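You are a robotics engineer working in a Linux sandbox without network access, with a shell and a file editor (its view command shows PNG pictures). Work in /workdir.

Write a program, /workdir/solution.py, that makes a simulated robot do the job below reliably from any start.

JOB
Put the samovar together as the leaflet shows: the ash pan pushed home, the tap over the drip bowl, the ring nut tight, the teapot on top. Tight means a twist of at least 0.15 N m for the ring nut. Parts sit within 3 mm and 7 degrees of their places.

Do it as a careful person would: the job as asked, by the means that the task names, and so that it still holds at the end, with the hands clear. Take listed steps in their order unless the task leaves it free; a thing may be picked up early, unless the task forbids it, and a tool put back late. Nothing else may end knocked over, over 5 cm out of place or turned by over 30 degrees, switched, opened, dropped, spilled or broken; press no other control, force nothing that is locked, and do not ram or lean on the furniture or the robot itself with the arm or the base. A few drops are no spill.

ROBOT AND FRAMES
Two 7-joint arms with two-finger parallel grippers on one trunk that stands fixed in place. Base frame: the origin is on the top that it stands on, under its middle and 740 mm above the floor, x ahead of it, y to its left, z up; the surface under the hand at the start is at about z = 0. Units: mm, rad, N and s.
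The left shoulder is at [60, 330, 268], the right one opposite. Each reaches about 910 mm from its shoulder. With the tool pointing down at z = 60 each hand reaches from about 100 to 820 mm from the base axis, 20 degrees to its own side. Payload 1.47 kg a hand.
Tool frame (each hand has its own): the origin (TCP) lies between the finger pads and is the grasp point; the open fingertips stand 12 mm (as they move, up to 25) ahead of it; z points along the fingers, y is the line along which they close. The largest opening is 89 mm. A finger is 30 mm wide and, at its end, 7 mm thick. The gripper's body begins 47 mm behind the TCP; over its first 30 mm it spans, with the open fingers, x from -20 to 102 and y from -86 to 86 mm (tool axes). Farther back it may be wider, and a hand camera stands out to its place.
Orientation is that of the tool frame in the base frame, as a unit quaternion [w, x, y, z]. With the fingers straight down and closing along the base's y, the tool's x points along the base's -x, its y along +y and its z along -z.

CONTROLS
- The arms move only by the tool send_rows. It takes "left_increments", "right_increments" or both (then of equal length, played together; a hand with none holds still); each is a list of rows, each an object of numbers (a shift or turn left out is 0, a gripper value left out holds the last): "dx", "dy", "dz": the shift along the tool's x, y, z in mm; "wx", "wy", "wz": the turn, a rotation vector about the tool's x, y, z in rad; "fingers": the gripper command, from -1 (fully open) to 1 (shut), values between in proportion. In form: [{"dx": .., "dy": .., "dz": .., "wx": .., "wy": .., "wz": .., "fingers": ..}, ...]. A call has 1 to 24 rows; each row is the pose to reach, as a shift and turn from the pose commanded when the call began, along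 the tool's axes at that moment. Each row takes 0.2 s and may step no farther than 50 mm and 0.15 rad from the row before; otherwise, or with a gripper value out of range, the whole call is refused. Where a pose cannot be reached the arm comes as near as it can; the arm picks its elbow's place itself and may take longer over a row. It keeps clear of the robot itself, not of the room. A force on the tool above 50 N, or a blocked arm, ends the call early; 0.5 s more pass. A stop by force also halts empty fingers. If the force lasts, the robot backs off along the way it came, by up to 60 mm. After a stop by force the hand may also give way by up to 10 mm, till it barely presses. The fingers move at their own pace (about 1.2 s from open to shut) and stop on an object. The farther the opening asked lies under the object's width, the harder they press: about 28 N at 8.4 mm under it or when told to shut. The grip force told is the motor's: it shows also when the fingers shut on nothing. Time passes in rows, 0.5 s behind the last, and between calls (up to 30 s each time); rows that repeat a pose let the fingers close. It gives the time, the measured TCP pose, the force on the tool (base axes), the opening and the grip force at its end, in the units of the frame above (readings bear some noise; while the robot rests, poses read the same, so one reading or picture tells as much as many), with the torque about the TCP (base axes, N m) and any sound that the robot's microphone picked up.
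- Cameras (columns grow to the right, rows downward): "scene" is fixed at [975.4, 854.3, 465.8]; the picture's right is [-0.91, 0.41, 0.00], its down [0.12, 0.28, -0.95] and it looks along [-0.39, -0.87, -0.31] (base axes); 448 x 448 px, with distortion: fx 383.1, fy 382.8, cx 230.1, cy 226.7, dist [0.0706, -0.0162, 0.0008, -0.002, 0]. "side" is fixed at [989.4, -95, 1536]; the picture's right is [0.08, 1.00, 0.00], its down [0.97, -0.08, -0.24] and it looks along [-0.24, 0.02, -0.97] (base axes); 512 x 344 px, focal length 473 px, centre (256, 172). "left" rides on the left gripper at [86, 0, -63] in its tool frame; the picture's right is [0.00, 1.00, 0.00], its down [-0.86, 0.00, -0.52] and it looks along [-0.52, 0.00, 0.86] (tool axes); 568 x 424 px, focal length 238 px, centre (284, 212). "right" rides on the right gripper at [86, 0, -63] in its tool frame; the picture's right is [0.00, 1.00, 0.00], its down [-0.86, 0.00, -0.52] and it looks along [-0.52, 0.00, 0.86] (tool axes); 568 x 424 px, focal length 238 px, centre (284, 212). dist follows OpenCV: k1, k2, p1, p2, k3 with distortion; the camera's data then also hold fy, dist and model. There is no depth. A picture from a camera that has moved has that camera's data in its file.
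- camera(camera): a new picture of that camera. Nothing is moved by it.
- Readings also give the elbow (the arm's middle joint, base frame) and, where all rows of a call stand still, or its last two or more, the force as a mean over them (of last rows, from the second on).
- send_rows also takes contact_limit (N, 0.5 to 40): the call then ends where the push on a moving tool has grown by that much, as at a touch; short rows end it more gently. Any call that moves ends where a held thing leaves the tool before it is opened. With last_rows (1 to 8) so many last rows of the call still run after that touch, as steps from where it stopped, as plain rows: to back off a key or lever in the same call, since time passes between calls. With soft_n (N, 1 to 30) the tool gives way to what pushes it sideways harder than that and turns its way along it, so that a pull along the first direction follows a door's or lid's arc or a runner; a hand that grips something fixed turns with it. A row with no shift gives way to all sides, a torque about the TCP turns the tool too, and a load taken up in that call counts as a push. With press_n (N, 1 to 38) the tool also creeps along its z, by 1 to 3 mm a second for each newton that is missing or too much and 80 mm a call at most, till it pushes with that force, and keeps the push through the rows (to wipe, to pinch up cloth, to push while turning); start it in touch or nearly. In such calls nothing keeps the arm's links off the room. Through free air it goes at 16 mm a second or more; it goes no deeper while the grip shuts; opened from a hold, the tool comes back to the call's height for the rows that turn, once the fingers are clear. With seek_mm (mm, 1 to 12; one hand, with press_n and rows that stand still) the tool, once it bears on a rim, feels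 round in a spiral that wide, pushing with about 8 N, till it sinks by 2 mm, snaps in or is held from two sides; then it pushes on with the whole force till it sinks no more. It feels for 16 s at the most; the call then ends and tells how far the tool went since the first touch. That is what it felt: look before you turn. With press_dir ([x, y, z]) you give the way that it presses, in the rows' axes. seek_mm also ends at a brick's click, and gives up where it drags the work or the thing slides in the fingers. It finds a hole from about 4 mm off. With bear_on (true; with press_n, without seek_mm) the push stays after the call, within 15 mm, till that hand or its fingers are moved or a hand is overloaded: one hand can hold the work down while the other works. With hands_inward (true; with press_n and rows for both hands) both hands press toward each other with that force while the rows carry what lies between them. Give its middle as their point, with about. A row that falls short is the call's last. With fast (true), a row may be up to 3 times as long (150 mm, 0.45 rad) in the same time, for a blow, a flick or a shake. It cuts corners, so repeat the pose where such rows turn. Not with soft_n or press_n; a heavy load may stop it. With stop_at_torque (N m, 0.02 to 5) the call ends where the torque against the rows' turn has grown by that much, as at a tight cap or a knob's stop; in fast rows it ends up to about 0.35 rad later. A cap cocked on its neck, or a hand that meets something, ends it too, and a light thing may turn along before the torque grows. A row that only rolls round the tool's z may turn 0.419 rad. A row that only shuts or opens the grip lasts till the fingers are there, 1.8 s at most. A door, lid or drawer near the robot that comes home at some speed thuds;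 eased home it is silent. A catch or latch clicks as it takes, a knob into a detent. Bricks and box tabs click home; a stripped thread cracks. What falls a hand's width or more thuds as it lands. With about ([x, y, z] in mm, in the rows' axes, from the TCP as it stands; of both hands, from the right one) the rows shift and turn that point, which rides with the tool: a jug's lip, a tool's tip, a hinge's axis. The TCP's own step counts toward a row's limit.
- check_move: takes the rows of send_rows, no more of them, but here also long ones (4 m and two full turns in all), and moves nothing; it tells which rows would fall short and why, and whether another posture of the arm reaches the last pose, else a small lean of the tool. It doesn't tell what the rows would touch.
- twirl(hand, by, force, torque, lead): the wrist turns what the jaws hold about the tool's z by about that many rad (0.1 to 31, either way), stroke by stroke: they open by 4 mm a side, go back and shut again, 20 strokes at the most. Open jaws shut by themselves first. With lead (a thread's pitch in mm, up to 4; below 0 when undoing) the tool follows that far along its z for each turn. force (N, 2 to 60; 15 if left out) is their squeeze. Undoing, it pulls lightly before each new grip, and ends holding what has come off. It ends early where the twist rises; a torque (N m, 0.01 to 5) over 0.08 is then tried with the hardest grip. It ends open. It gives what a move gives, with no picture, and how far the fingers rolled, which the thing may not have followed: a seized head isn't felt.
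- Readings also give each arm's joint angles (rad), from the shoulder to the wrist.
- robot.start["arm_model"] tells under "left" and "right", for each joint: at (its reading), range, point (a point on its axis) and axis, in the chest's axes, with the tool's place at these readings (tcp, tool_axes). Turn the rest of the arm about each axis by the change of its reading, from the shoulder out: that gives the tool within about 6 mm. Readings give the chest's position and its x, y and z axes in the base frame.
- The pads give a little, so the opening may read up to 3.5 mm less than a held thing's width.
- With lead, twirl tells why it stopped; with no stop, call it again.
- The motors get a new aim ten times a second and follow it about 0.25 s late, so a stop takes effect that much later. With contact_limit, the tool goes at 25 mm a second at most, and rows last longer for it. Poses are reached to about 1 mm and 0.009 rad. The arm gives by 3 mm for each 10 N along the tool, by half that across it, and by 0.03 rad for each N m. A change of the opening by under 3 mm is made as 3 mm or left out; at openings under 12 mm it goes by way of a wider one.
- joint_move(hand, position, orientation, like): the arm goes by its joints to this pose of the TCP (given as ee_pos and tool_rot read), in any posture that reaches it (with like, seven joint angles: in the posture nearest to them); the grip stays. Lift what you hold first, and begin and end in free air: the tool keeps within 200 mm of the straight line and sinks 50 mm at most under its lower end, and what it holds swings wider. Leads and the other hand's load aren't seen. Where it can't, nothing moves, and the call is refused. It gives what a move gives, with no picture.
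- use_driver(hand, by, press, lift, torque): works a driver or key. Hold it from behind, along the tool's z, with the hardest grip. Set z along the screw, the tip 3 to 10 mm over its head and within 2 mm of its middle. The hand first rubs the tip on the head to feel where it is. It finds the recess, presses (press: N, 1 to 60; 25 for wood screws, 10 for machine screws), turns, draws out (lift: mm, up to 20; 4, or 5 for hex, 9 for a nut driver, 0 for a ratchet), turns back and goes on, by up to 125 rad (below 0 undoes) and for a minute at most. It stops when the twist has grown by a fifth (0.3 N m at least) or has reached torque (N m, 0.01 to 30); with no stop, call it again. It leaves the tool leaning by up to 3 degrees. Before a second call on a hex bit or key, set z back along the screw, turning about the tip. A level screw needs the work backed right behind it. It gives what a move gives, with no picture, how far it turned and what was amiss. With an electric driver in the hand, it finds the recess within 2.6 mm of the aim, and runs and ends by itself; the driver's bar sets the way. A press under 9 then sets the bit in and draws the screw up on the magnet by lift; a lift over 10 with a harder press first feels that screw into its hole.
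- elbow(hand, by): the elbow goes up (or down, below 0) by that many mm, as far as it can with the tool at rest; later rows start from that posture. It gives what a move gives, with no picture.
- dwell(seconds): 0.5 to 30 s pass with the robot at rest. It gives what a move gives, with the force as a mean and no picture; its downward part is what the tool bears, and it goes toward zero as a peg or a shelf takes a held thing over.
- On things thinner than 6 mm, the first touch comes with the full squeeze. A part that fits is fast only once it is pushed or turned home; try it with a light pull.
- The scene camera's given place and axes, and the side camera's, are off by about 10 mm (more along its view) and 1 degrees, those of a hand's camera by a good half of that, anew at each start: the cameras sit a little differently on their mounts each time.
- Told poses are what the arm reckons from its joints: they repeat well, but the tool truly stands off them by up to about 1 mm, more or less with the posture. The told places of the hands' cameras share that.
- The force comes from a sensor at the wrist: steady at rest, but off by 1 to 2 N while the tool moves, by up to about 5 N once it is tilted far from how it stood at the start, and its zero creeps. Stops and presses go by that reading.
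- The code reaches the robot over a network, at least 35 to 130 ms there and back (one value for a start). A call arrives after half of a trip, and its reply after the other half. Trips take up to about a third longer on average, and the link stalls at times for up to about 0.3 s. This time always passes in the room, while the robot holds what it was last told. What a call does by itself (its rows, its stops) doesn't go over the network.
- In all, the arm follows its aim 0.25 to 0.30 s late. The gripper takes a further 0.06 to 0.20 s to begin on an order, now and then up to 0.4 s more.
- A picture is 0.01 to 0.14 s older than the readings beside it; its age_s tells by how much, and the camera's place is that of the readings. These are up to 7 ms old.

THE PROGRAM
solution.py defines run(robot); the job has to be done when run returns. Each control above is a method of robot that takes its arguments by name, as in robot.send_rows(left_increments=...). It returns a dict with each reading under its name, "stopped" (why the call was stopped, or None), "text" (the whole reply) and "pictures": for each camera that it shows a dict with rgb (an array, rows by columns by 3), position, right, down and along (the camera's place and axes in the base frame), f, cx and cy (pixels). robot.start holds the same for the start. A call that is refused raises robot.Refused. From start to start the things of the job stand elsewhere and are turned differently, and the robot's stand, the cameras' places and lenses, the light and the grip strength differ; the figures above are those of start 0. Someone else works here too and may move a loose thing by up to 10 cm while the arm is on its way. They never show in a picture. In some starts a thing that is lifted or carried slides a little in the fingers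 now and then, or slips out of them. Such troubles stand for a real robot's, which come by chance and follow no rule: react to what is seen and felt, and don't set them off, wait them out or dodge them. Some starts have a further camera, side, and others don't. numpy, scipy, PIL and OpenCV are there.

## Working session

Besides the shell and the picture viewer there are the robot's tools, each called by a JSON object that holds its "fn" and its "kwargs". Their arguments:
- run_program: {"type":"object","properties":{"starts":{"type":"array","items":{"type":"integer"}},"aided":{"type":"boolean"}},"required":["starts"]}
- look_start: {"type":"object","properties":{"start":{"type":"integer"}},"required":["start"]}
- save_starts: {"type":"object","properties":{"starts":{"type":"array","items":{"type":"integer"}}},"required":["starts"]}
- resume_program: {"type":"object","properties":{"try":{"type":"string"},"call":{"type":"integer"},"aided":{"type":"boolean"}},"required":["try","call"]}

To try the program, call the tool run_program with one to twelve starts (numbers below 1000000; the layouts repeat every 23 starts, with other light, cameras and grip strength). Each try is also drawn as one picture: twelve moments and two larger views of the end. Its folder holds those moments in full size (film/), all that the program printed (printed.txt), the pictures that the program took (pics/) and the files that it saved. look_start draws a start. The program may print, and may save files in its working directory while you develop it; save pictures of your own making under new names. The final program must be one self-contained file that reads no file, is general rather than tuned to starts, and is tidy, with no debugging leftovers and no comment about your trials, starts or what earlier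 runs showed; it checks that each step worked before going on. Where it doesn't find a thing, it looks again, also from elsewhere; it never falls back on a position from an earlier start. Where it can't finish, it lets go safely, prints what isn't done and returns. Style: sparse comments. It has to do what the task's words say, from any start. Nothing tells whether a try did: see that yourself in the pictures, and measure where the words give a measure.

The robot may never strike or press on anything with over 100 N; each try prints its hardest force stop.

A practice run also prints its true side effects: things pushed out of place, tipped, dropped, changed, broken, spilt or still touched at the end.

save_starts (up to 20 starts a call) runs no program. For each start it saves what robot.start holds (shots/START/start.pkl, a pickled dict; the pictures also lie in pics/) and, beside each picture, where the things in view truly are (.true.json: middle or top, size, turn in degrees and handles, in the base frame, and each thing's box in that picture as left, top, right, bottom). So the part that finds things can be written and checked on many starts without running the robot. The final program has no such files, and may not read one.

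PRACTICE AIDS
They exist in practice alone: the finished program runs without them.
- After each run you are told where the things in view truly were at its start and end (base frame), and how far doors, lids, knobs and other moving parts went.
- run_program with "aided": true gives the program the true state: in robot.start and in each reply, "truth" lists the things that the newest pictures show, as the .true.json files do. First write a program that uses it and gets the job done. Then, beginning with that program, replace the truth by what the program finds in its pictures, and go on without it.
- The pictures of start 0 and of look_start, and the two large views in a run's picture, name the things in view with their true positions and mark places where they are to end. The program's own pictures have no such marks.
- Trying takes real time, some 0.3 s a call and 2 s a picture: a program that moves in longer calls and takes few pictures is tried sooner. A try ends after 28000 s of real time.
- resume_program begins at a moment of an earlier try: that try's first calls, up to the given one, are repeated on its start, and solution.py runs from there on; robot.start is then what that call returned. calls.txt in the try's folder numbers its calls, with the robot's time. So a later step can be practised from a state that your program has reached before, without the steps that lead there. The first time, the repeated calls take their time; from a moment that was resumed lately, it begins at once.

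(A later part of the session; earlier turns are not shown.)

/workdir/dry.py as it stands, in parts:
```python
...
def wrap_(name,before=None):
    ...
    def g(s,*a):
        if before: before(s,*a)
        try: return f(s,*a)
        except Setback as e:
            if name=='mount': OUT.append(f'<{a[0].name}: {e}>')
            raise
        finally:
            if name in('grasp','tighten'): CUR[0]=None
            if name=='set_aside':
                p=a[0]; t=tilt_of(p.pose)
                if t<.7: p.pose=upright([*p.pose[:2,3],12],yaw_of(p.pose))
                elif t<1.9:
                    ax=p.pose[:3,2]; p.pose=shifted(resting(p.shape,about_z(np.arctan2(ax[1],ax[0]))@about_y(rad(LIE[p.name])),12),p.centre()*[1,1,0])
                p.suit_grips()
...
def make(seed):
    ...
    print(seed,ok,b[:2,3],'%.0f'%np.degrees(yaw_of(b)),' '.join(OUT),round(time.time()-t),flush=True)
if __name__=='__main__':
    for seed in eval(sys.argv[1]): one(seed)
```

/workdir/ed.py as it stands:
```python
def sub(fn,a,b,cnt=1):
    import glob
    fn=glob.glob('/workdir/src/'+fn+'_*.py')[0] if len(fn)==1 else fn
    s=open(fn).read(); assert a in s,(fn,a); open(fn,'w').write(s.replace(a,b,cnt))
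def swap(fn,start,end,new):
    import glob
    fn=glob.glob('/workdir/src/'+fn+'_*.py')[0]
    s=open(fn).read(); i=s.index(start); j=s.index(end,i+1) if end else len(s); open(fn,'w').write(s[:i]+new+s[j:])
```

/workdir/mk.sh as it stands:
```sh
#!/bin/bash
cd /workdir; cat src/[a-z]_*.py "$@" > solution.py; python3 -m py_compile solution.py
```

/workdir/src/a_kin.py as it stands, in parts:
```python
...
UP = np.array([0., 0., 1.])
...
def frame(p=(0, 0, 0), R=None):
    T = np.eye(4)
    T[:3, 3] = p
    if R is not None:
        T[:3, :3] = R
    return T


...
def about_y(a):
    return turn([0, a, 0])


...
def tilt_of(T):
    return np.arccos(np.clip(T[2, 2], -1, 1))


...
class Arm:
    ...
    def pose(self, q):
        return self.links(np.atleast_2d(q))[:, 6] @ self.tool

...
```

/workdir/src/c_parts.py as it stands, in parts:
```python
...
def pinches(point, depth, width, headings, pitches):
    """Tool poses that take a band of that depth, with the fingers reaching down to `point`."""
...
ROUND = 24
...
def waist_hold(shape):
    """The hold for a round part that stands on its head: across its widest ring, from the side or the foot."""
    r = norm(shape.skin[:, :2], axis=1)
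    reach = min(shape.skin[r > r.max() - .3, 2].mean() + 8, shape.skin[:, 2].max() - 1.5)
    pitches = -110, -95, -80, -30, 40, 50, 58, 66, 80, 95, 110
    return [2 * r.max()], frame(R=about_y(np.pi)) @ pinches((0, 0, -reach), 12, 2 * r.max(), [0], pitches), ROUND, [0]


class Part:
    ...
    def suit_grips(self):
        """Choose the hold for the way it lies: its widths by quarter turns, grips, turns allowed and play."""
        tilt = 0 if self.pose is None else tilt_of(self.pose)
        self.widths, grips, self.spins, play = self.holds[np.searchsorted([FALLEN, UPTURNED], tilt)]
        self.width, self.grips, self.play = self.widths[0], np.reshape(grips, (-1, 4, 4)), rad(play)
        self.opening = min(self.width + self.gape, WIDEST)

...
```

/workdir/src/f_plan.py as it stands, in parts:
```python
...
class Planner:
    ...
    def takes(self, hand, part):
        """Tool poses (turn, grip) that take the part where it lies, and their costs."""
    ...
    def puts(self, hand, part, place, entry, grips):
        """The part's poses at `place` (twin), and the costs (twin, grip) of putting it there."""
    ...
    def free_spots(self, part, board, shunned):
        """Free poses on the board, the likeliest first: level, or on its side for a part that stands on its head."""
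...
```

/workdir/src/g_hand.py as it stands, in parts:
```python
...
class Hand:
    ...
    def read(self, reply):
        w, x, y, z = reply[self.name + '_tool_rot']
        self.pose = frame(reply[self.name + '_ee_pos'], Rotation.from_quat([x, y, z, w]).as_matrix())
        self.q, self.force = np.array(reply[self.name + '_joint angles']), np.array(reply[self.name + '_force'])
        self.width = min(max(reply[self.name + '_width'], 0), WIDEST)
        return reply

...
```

```bash
cd /workdir; export OMP_NUM_THREADS=1 OPENBLAS_NUM_THREADS=1; cat > t.py <<'E'
exec(open('dry.py').read().split("if __name__")[0])
job=make(104); cap=job.parts[-1]; cap.suit_grips()
print(np.degrees(tilt_of(cap.pose)), cap.pose[:3,3], cap.widths, len(cap.grips))
for h in job.hands:
    T,c=job.plan.takes(h,cap)
    print(h.name, np.isfinite(c).sum(0))
    for n,spot in enumerate(islice(job.plan.free_spots(cap,job.board,job.base.pose[:3,3]),12)):
        tw,cc=job.plan.puts(h,cap,spot,0*UP,cap.grips)
        print('  ',spot[:3,3],'%.0f'%np.degrees(tilt_of(spot)),np.isfinite(cc).sum(0))
E
python3 t.py
```

```text
126.0 [711. 295.  39.] [np.float64(53.60000000000001)] 11
left [0 0 1 3 5 4 3 3 1 0 0]
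   [555. 267.  30.] 58 [0 0 0 0 0 0 0 0 0 0 0]
   [553. 265.  30.] 58 [0 0 0 0 0 0 0 0 0 0 0]
   [546. 281.  30.] 58 [0 0 0 0 0 0 0 0 0 0 0]
   [544. 281.  30.] 58 [0 0 0 0 0 0 0 0 0 0 0]
   [539. 276.  30.] 58 [0 0 0 0 0 0 0 0 0 0 0]
   [486. 281.  30.] 58 [0 0 0 0 0 0 0 0 0 0 0]
   [604. 281.  30.] 58 [0 0 0 0 0 0 0 0 0 0 0]
   [639. 256.  30.] 58 [0 0 0 0 0 0 0 0 0 0 0]
   [606. 281.  30.] 58 [0 0 0 0 0 0 0 0 0 0 0]
   [655. 247.  30.] 58 [0 0 0 0 0 0 0 0 0 0 0]
   [613. 265.  30.] 58 [0 0 0 0 0 0 0 0 0 0 0]
   [655. 263.  30.] 58 [0 0 0 0 0 0 0 0 0 0 0]
right [0 0 0 0 0 0 0 0 0 0 0]
   [555. 267.  30.] 58 [0 0 0 0 0 0 0 0 0 0 0]
   [553. 265.  30.] 58 [0 0 0 0 0 0 0 0 0 0 0]
   [546. 281.  30.] 58 [0 0 0 0 0 0 0 0 0 0 0]
   [544. 281.  30.] 58 [0 0 0 0 0 0 0 0 0 0 0]
   [539. 276.  30.] 58 [0 0 0 0 0 0 0 0 0 0 0]
   [486. 281.  30.] 58 [0 0 0 0 0 0 0 0 0 0 0]
   [604. 281.  30.] 58 [0 0 0 0 0 0 0 0 0 0 0]
   [639. 256.  30.] 58 [0 0 0 0 0 0 0 0 0 0 0]
   [606. 281.  30.] 58 [0 0 0 0 0 0 0 0 0 0 0]
   [655. 247.  30.] 58 [0 0 0 0 0 0 0 0 0 0 0]
   [613. 265.  30.] 58 [0 0 0 0 0 0 0 0 0 0 0]
   [655. 263.  30.] 58 [0 0 0 0 0 0 0 0 0 0 0]
```

```bash
cd /workdir; export OMP_NUM_THREADS=1 OPENBLAS_NUM_THREADS=1; python3 - <<'E'
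from ed import *
sub('c',"""    pitches = -110, -95, -80, -30, 40, 50, 58, 66, 80, 95, 110
    return [2 * r.max()], frame(R=about_y(np.pi)) @ pinches((0, 0, -reach), 12, 2 * r.max(), [0], pitches), ROUND, [0]
""","""    grips = [G @ frame((0, 0, -10 * (abs(pitch) > 70))) for pitch in (-110, -95, -80, -72, -30, 40, 50, 58, 66, 80, 95)
             for G in pinches((0, 0, -reach), 12, 2 * r.max(), [0], [pitch])]
    return [2 * r.max()], frame(R=about_y(np.pi)) @ grips, ROUND, [0]
""")
E
python3 t.py | head -8
```

```text
126.0 [711. 295.  39.] [np.float64(53.60000000000001)] 11
left [0 0 2 2 3 5 4 3 3 2 0]
   [555. 267.  30.] 58 [1 1 0 0 0 0 0 0 0 0 0]
   [553. 265.  30.] 58 [0 0 0 0 0 0 0 0 0 0 1]
   [546. 281.  30.] 58 [1 1 1 1 0 0 0 0 0 0 1]
   [544. 281.  30.] 58 [1 1 1 1 0 0 0 0 0 0 0]
   [539. 276.  30.] 58 [1 1 1 0 0 0 0 0 0 0 0]
   [486. 281.  30.] 58 [1 1 1 1 0 0 0 0 0 0 1]
```

```bash
cd /workdir; export OMP_NUM_THREADS=1 OPENBLAS_NUM_THREADS=1; (timeout 570 python3 dry.py "range(100,103)" > o1.txt 2>&1 &) ; timeout 570 python3 dry.py "range(103,106)" > o2.txt 2>&1; sleep 25; cat o1.txt o2.txt
```

```text
100 ok [601. -25.] 0 M:teapot M:bowl nosq:samovar tank M:crown M:infuser <teapot lid: the teapot lid is out of reach> <teapot lid: the teapot lid is out of reach> <teapot lid: the teapot lid is out of reach> 96
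Traceback (most recent call last):
  File "/workdir/dry.py", line 117, in <module>
    for seed in eval(sys.argv[1]): one(seed)
                                   ~~~^^^^^^
  File "/workdir/dry.py", line 101, in one
    job.mount(p)
    ~~~~~~~~~^^^
  File "/workdir/dry.py", line 57, in g
    try: return f(s,*a)
                ~^^^^^^
  File "<string>", line 433, in mount
  File "<string>", line 394, in make_way
  File "/workdir/dry.py", line 67, in g
    ax=p.pose[:3,2]; p.pose=shifted(resting(p.shape,about_z(np.arctan2(ax[1],ax[0]))@about_y(rad(LIE[p.name])),12),p.centre()*[1,1,0])
                                                                                                 ~~~^^^^^^^^
KeyError: 'teapot lid'
```

```bash
cd /workdir; sed -i "s/if t<.7: p.pose=upright/if t<.7 or p.name=='teapot lid': p.pose=upright/" dry.py; ./mk.sh devtail.py; cat devdrop.py; cat lg.sh
```

```text
# ---- development only: let go of some parts on purpose to practise recovery
DROPS={}
_carry=Job.carry
def carry(s,hand,place,entry):
    if not DROPS:
        rng=np.random.default_rng(int(abs(s.robot.start['left_ee_pos'][0])*10)+int(s.robot.start['right_ee_pos'][2]*10))
        DROPS.update({'tap key':0,rng.choice(['infuser','teapot lid']):rng.choice([0,50]),rng.choice(['crown','ash pan','drip bowl','tank lid','sealing ring']):50})
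        log('PLANNED DROPS',DROPS)
    h=DROPS.get(hand.load.name)
    if h is not None:
        DROPS[hand.load.name]=None; log('FORCED DROP',hand.load.name,h)
        if h: hand.move(raised(hand.pose,h),15)
        w=hand.width; hand.grip(w+8); hand.grip(w-8); hand.check_grip()
    return _carry(s,hand,place,entry)
Job.carry=carry
_persist=persist
def persist(step,*a):
    try: return _persist(step,*a)
    except Setback as e:
        if not a or a[0].name!='tap key': raise
        log('GAVE UP key',e); j=ST['job']
        for h in j.hands:
            if h.load: j.put_away(h)
        a[0].lost=False; j.parts.remove(a[0])
#!/bin/bash
# lg.sh run from to : compact log
awk -v a="$2" -v b="$3" '{split($1,x,"#"); n=x[2]+0} n>=a && n<=b' runs/$1/log.txt | grep -v "^[^ ]*    [lr] joint .*qerr [0-9.]* *$" | sed -E "s/ +/ /g; s/\[ /[/g; s/ \]/]/g; s/'contact_limit'/c/; s/, 'soft_n': 1.5/ s/; s/the force on the tool cha/F/; s/send_ //; s/stopped in row ([0-9]+) \([a-z ]+\): (.{25}).*(heard.*)?/STOP\1 \2 \3/; s/\(real.*//; s/the force on the tool cha/F/; s/samovar //" | cut -c1-${4:-170}
```

{"fn": "run_program", "kwargs": {"starts": [6008,6021,7016,7018,7019,7021,7022,7025], "aided": true}}

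```text
start 6008: the program ran to its end; ended at 774 s after 411 calls; force stops 0; side effects: none; picture: runs/022_start6008/film.png
truly, at the start (base frame, mm): samovar base middle [592.0, 175.0, 140.0], turned 90.0 degrees; ash pan middle [610.0, 336.0, 29.0], turned -29.0 degrees; drip bowl middle [756.0, 251.0, 24.0], turned -7.0 degrees; sealing ring middle [741.0, -77.0, 16.0], turned 58.0 degrees; samovar tank middle [513.0, -40.0, 71.0], turned 90.0 degrees; tap key middle [664.0, -15.0, 38.0], turned -176.0 degrees; tank lid middle [455.0, 545.0, 27.0], turned -77.0 degrees; samovar crown middle [519.0, -223.0, 32.0], turned 58.0 degrees; small teapot middle [480.0, 361.0, 45.0], turned 90.0 degrees; tea infuser middle [728.0, 455.0, 35.0], turned 27.0 degrees; teapot lid middle [716.0, 571.0, 34.0], turned -30.0 degrees; ring nut middle [700.0, -215.0, 21.0], turned 136.0 degrees; samovar leaflet middle [236.0, -51.0, 133.0], turned 98.0 degrees; turkish delight box middle [286.0, 460.0, 11.0], turned -174.0 degrees; dried mint box middle [280.0, 560.0, 9.0], turned 175.0 degrees; samovar board middle [580.0, 175.0, 14.0], turned 90.0 degrees
truly, at the end (base frame, mm): samovar base middle [593.0, 175.0, 140.0], turned 90.0 degrees; ash pan middle [551.0, 194.0, 37.0], turned 90.0 degrees; drip bowl middle [654.0, 175.0, 36.0], turned -92.0 degrees; sealing ring middle [550.0, 175.0, 96.0], turned 103.0 degrees; samovar tank middle [572.0, 174.0, 159.0], turned 89.0 degrees; tap key middle [650.0, 173.0, 149.0], turned -90.0 degrees; tank lid middle [549.0, 174.0, 227.0], turned -90.0 degrees; samovar crown middle [550.0, 175.0, 272.0], turned 88.0 degrees; small teapot middle [551.0, 177.0, 317.0], turned 90.0 degrees; tea infuser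 middle [551.0, 176.0, 337.0], turned -2.0 degrees; teapot lid middle [552.0, 175.0, 375.0], turned -60.0 degrees; ring nut middle [550.0, 175.0, 243.0], turned 151.0 degrees
truly, parts that move: big cooker oven dial turns from 0 (shut) to 260 (open) degrees: 0 at the start, 0 to 0 on the way, 0 at the end

start 6021: the program ran to its end; ended at 1204 s after 535 calls; force stops 0; side effects: none; picture: runs/022_start6021/film.png
truly, at the start (base frame, mm): samovar base middle [697.0, -205.0, 140.0], turned -1.0 degrees; ash pan middle [595.0, 37.0, 29.0], turned 90.0 degrees; drip bowl middle [731.0, 254.0, 28.0], turned -129.0 degrees; sealing ring middle [421.0, -117.0, 16.0], turned 11.0 degrees; samovar tank middle [513.0, -340.0, 71.0], turned 90.0 degrees; tap key middle [640.0, -374.0, 38.0], turned 94.0 degrees; tank lid middle [490.0, 230.0, 27.0], turned 90.0 degrees; samovar crown middle [525.0, -551.0, 32.0], turned 133.0 degrees; small teapot middle [489.0, 20.0, 45.0], turned 93.0 degrees; tea infuser middle [676.0, -10.0, 35.0], turned -92.0 degrees; teapot lid middle [707.0, 164.0, 34.0], turned 9.0 degrees; ring nut middle [741.0, -370.0, 21.0], turned 38.0 degrees; samovar leaflet middle [263.0, -353.0, 133.0], turned 90.0 degrees; turkish delight box middle [286.0, 160.0, 11.0], turned -174.0 degrees; dried mint box middle [280.0, 260.0, 9.0], turned 175.0 degrees; samovar board middle [580.0, -125.0, 14.0], turned 90.0 degrees
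truly, at the end (base frame, mm): samovar base middle [580.0, -144.0, 140.0], turned -56.0 degrees; ash pan middle [626.0, -137.0, 37.0], turned -56.0 degrees; drip bowl middle [528.0, -179.0, 36.0], turned -90.0 degrees; sealing ring middle [615.0, -121.0, 96.0], turned 30.0 degrees; samovar tank middle [448.0, -126.0, 73.0], turned -48.0 degrees; tap key middle [637.0, -373.0, 38.0], turned 94.0 degrees; tank lid middle [488.0, 231.0, 27.0], turned 90.0 degrees; samovar crown middle [522.0, -550.0, 32.0], turned 133.0 degrees; small teapot middle [487.0, 41.0, 45.0], turned 97.0 degrees; tea infuser middle [620.0, 80.0, 35.0], turned -76.0 degrees; teapot lid middle [705.0, 165.0, 34.0], turned 9.0 degrees; ring nut middle [496.0, -354.0, 21.0], turned 83.0 degrees
Stopped: the samovar tank is not where it was. Not done: samovar tank, tap key, tank lid, ring nut, crown, teapot, infuser, teapot lid.

start 7016: the program ran to its end; ended at 943 s after 515 calls; force stops 0; side effects: none; picture: runs/022_start7016/film.png
truly, at the start (base frame, mm): samovar base middle [592.0, -125.0, 140.0], turned 90.0 degrees; ash pan middle [727.0, 178.0, 29.0], turned -56.0 degrees; drip bowl middle [757.0, -174.0, 24.0], turned -94.0 degrees; sealing ring middle [690.0, -260.0, 16.0], turned 90.0 degrees; samovar tank middle [513.0, -340.0, 71.0], turned 90.0 degrees; tap key middle [662.0, -328.0, 38.0], turned 8.0 degrees; tank lid middle [453.0, 240.0, 27.0], turned -147.0 degrees; samovar crown middle [488.0, -528.0, 32.0], turned 24.0 degrees; small teapot middle [429.0, -27.0, 45.0], turned -93.0 degrees; tea infuser middle [580.0, 34.0, 35.0], turned 3.0 degrees; teapot lid middle [661.0, 1.0, 34.0], turned -17.0 degrees; ring nut middle [663.0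, -490.0, 21.0], turned -52.0 degrees; turkish delight box middle [286.0, 160.0, 11.0], turned -174.0 degrees; dried mint box middle [280.0, 260.0, 9.0], turned 175.0 degrees; fruit leather pack middle [155.0, 180.0, 9.0], turned 172.0 degrees; samovar leaflet middle [259.0, -346.0, 133.0], turned 85.0 degrees
truly, at the end (base frame, mm): samovar base middle [592.0, -126.0, 140.0], turned 89.0 degrees; ash pan middle [549.0, -106.0, 37.0], turned 89.0 degrees; drip bowl middle [653.0, -127.0, 36.0], turned -5.0 degrees; sealing ring middle [549.0, -125.0, 96.0], turned 75.0 degrees; samovar tank middle [571.0, -125.0, 159.0], turned 90.0 degrees; tap key middle [649.0, -125.0, 149.0], turned 92.0 degrees; tank lid middle [549.0, -125.0, 227.0], turned -89.0 degrees; samovar crown middle [549.0, -127.0, 272.0], turned -22.0 degrees; small teapot middle [550.0, -125.0, 317.0], turned 91.0 degrees; tea infuser middle [549.0, -126.0, 337.0], turned -28.0 degrees; teapot lid middle [550.0, -125.0, 375.0], turned 28.0 degrees; ring nut middle [549.0, -125.0, 243.0], turned -12.0 degrees

start 7018: the program ran to its end; ended at 821 s after 447 calls; force stops 0; side effects: none; picture: runs/022_start7018/film.png
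truly, at the start (base frame, mm): samovar base middle [594.0, -135.0, 140.0], turned 90.0 degrees; ash pan middle [605.0, 6.0, 29.0], turned 104.0 degrees; drip bowl middle [738.0, 43.0, 28.0], turned 66.0 degrees; sealing ring middle [671.0, -268.0, 16.0], turned 11.0 degrees; samovar tank middle [514.0, -350.0, 71.0], turned 90.0 degrees; tap key middle [726.0, -115.0, 38.0], turned -66.0 degrees; tank lid middle [489.0, 268.0, 27.0], turned 69.0 degrees; samovar crown middle [535.0, -603.0, 20.0], turned -71.0 degrees; small teapot middle [482.0, 51.0, 45.0], turned 90.0 degrees; tea infuser middle [653.0, 202.0, 35.0], turned 6.0 degrees; teapot lid middle [762.0, 207.0, 28.0], turned 161.0 degrees; ring nut middle [741.0, -421.0, 21.0], turned 66.0 degrees; samovar leaflet middle [255.0, -368.0, 133.0], turned 95.0 degrees; turkish delight box middle [286.0, 160.0, 11.0], turned -174.0 degrees; dried mint box middle [280.0, 260.0, 9.0], turned 175.0 degrees; samovar board middle [582.0, -135.0, 14.0], turned 90.0 degrees
truly, at the end (base frame, mm): samovar base middle [594.0, -135.0, 140.0], turned 90.0 degrees; ash pan middle [552.0, -116.0, 37.0], turned 90.0 degrees; drip bowl middle [656.0, -135.0, 36.0], turned 172.0 degrees; sealing ring middle [552.0, -136.0, 96.0], turned 14.0 degrees; samovar tank middle [574.0, -135.0, 159.0], turned 90.0 degrees; tap key middle [652.0, -135.0, 149.0], turned -90.0 degrees; tank lid middle [553.0, -135.0, 227.0], turned 90.0 degrees; samovar crown middle [552.0, -134.0, 272.0], turned 33.0 degrees; small teapot middle [552.0, -132.0, 317.0], turned 89.0 degrees; tea infuser middle [553.0, -133.0, 337.0], turned 51.0 degrees; teapot lid middle [553.0, -134.0, 375.0], turned 118.0 degrees; ring nut middle [552.0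, -135.0, 243.0], turned 110.0 degrees; samovar leaflet middle [255.0, -368.0, 133.0], turned 95.0 degrees

start 7019: the program ran to its end; ended at 903 s after 465 calls; force stops 0; side effects: none; picture: runs/022_start7019/film.png
truly, at the start (base frame, mm): samovar base middle [543.0, -75.0, 140.0], turned 90.0 degrees; ash pan middle [535.0, 139.0, 29.0], turned -89.0 degrees; drip bowl middle [376.0, -15.0, 28.0], turned 86.0 degrees; sealing ring middle [681.0, -307.0, 16.0], turned 29.0 degrees; samovar tank middle [463.0, -290.0, 71.0], turned 90.0 degrees; tap key middle [688.0, -36.0, 38.0], turned -59.0 degrees; tank lid middle [416.0, 309.0, 27.0], turned -33.0 degrees; samovar crown middle [459.0, -503.0, 32.0], turned 62.0 degrees; small teapot middle [430.0, 111.0, 45.0], turned 90.0 degrees; tea infuser middle [602.0, 312.0, 35.0], turned 163.0 degrees; teapot lid middle [686.0, 176.0, 34.0], turned 117.0 degrees; ring nut middle [647.0, -423.0, 21.0], turned 168.0 degrees; samovar leaflet middle [235.0, -322.0, 133.0], turned 87.0 degrees; samovar board middle [530.0, -75.0, 14.0], turned 90.0 degrees; turkish delight box middle [236.0, 210.0, 11.0], turned -174.0 degrees; dried mint box middle [230.0, 310.0, 9.0], turned 175.0 degrees
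truly, at the end (base frame, mm): samovar base middle [542.0, -75.0, 140.0], turned 90.0 degrees; ash pan middle [500.0, -55.0, 37.0], turned 90.0 degrees; drip bowl middle [605.0, -74.0, 36.0], turned -138.0 degrees; sealing ring middle [501.0, -75.0, 96.0], turned 79.0 degrees; samovar tank middle [523.0, -74.0, 159.0], turned 92.0 degrees; tap key middle [600.0, -71.0, 149.0], turned -87.0 degrees; tank lid middle [500.0, -74.0, 227.0], turned -89.0 degrees; samovar crown middle [501.0, -74.0, 272.0], turned 123.0 degrees; small teapot middle [501.0, -73.0, 317.0], turned 91.0 degrees; tea infuser middle [500.0, -73.0, 337.0], turned 150.0 degrees; teapot lid middle [501.0, -73.0, 375.0], turned 88.0 degrees; ring nut middle [500.0, -75.0, 243.0], turned -149.0 degrees
truly, parts that move: big cooker oven dial turns from 0 (shut) to 260 (open) degrees: 0 at the start, 0 to 0 on the way, 0 at the end

start 7021: the program ran to its end; ended at 940 s after 478 calls; force stops 0; side effects: none; picture: runs/022_start7021/film.png
truly, at the start (base frame, mm): samovar base middle [593.0, -118.0, 140.0], turned 90.0 degrees; ash pan middle [726.0, 198.0, 29.0], turned -88.0 degrees; drip bowl middle [655.0, 27.0, 28.0], turned 113.0 degrees; sealing ring middle [738.0, -178.0, 16.0], turned -179.0 degrees; samovar tank middle [513.0, -333.0, 71.0], turned 90.0 degrees; tap key middle [633.0, -415.0, 38.0], turned -154.0 degrees; tank lid middle [493.0, 266.0, 27.0], turned -56.0 degrees; samovar crown middle [596.0, -523.0, 32.0], turned -76.0 degrees; small teapot middle [423.0, 40.0, 45.0], turned 163.0 degrees; tea infuser middle [568.0, 112.0, 35.0], turned 1.0 degrees; teapot lid middle [663.0, 294.0, 34.0], turned -1.0 degrees; ring nut middle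 [757.0, -465.0, 18.0], turned 103.0 degrees; turkish delight box middle [286.0, 160.0, 11.0], turned -174.0 degrees; samovar leaflet middle [226.0, -349.0, 133.0], turned 91.0 degrees; dried mint box middle [280.0, 260.0, 9.0], turned 175.0 degrees; fruit leather pack middle [155.0, 180.0, 9.0], turned 172.0 degrees
truly, at the end (base frame, mm): samovar base middle [593.0, -119.0, 140.0], turned 90.0 degrees; ash pan middle [553.0, -99.0, 37.0], turned 90.0 degrees; drip bowl middle [655.0, -119.0, 36.0], turned -111.0 degrees; sealing ring middle [551.0, -119.0, 96.0], turned 175.0 degrees; samovar tank middle [573.0, -118.0, 159.0], turned 89.0 degrees; tap key middle [650.0, -119.0, 149.0], turned -91.0 degrees; tank lid middle [551.0, -118.0, 227.0], turned 90.0 degrees; samovar crown middle [552.0, -117.0, 272.0], turned -32.0 degrees; small teapot middle [552.0, -116.0, 317.0], turned 90.0 degrees; tea infuser middle [552.0, -117.0, 337.0], turned -15.0 degrees; teapot lid middle [553.0, -117.0, 375.0], turned -105.0 degrees; ring nut middle [551.0, -118.0, 243.0], turned 145.0 degrees

start 7022: the program ran to its end; ended at 811 s after 435 calls; force stops 0; side effects: none; picture: runs/022_start7022/film.png
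truly, at the start (base frame, mm): samovar base middle [592.0, -125.0, 140.0], turned 90.0 degrees; ash pan middle [595.0, 36.0, 29.0], turned 90.0 degrees; drip bowl middle [755.0, 28.0, 24.0], turned -117.0 degrees; sealing ring middle [749.0, -219.0, 15.0], turned 51.0 degrees; samovar tank middle [513.0, -340.0, 71.0], turned 90.0 degrees; tap key middle [468.0, -188.0, 38.0], turned -144.0 degrees; tank lid middle [546.0, 274.0, 27.0], turned -159.0 degrees; samovar crown middle [479.0, -527.0, 32.0], turned 30.0 degrees; small teapot middle [480.0, 61.0, 45.0], turned 90.0 degrees; tea infuser middle [707.0, 135.0, 35.0], turned 18.0 degrees; teapot lid middle [676.0, 292.0, 34.0], turned -163.0 degrees; ring nut middle [686.0, -469.0, 21.0], turned 176.0 degrees; samovar leaflet middle [253.0, -379.0, 133.0], turned 80.0 degrees; turkish delight box middle [286.0, 160.0, 11.0], turned -174.0 degrees; dried mint box middle [280.0, 260.0, 9.0], turned 175.0 degrees; samovar board middle [580.0, -125.0, 14.0], turned 90.0 degrees
truly, at the end (base frame, mm): samovar base middle [592.0, -125.0, 140.0], turned 90.0 degrees; ash pan middle [549.0, -105.0, 37.0], turned 90.0 degrees; drip bowl middle [654.0, -125.0, 36.0], turned 165.0 degrees; sealing ring middle [551.0, -126.0, 96.0], turned 65.0 degrees; samovar tank middle [572.0, -124.0, 159.0], turned 92.0 degrees; tap key middle [649.0, -122.0, 149.0], turned 92.0 degrees; tank lid middle [550.0, -125.0, 227.0], turned 92.0 degrees; samovar crown middle [551.0, -124.0, 272.0], turned 76.0 degrees; small teapot middle [551.0, -123.0, 317.0], turned 91.0 degrees; tea infuser middle [551.0, -123.0, 337.0], turned 49.0 degrees; teapot lid middle [551.0, -122.0, 375.0], turned 77.0 degrees; ring nut middle [550.0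, -125.0, 243.0], turned -138.0 degrees; samovar leaflet middle [253.0, -379.0, 133.0], turned 80.0 degrees
truly, parts that move: big cooker oven dial turns from 0 (shut) to 260 (open) degrees: 0 at the start, 0 to 0 on the way, 0 at the end

start 7025: the program ran to its end; ended at 861 s after 474 calls; force stops 0; side effects: none; picture: runs/022_start7025/film.png
truly, at the start (base frame, mm): samovar base middle [543.0, -175.0, 140.0], turned 90.0 degrees; ash pan middle [558.0, -33.0, 29.0], turned -180.0 degrees; drip bowl middle [677.0, -6.0, 28.0], turned -124.0 degrees; sealing ring middle [701.0, -172.0, 14.0], turned -57.0 degrees; samovar tank middle [463.0, -390.0, 71.0], turned 90.0 degrees; tap key middle [621.0, -585.0, 38.0], turned -6.0 degrees; tank lid middle [385.0, 222.0, 25.0], turned -157.0 degrees; samovar crown middle [523.0, -639.0, 20.0], turned -114.0 degrees; small teapot middle [414.0, -7.0, 45.0], turned -179.0 degrees; tea infuser middle [671.0, 106.0, 35.0], turned 134.0 degrees; teapot lid middle [554.0, 123.0, 34.0], turned 153.0 degrees; ring nut middle [682.0, -413.0, 21.0], turned 43.0 degrees; samovar leaflet middle [260.0, -435.0, 133.0], turned 90.0 degrees; samovar board middle [530.0, -175.0, 14.0], turned 90.0 degrees; turkish delight box middle [236.0, 110.0, 11.0], turned -174.0 degrees; dried mint box middle [230.0, 210.0, 9.0], turned 175.0 degrees
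truly, at the end (base frame, mm): samovar base middle [543.0, -175.0, 140.0], turned 90.0 degrees; ash pan middle [500.0, -155.0, 37.0], turned 90.0 degrees; drip bowl middle [605.0, -174.0, 36.0], turned 102.0 degrees; sealing ring middle [500.0, -174.0, 96.0], turned -57.0 degrees; samovar tank middle [523.0, -175.0, 159.0], turned 90.0 degrees; tap key middle [600.0, -175.0, 149.0], turned 90.0 degrees; tank lid middle [500.0, -174.0, 227.0], turned -90.0 degrees; samovar crown middle [499.0, -175.0, 272.0], turned 0.0 degrees; small teapot middle [499.0, -174.0, 317.0], turned 90.0 degrees; tea infuser middle [499.0, -175.0, 337.0], turned 134.0 degrees; teapot lid middle [499.0, -174.0, 375.0], turned 123.0 degrees; ring nut middle [500.0, -175.0, 243.0], turned 87.0 degrees; samovar leaflet middle [260.0, -435.0, 133.0], turned 90.0 degrees
truly, parts that move: big cooker oven dial turns from 0 (shut) to 260 (open) degrees: 0 at the start, 0 to 0 on the way, 0 at the end
```

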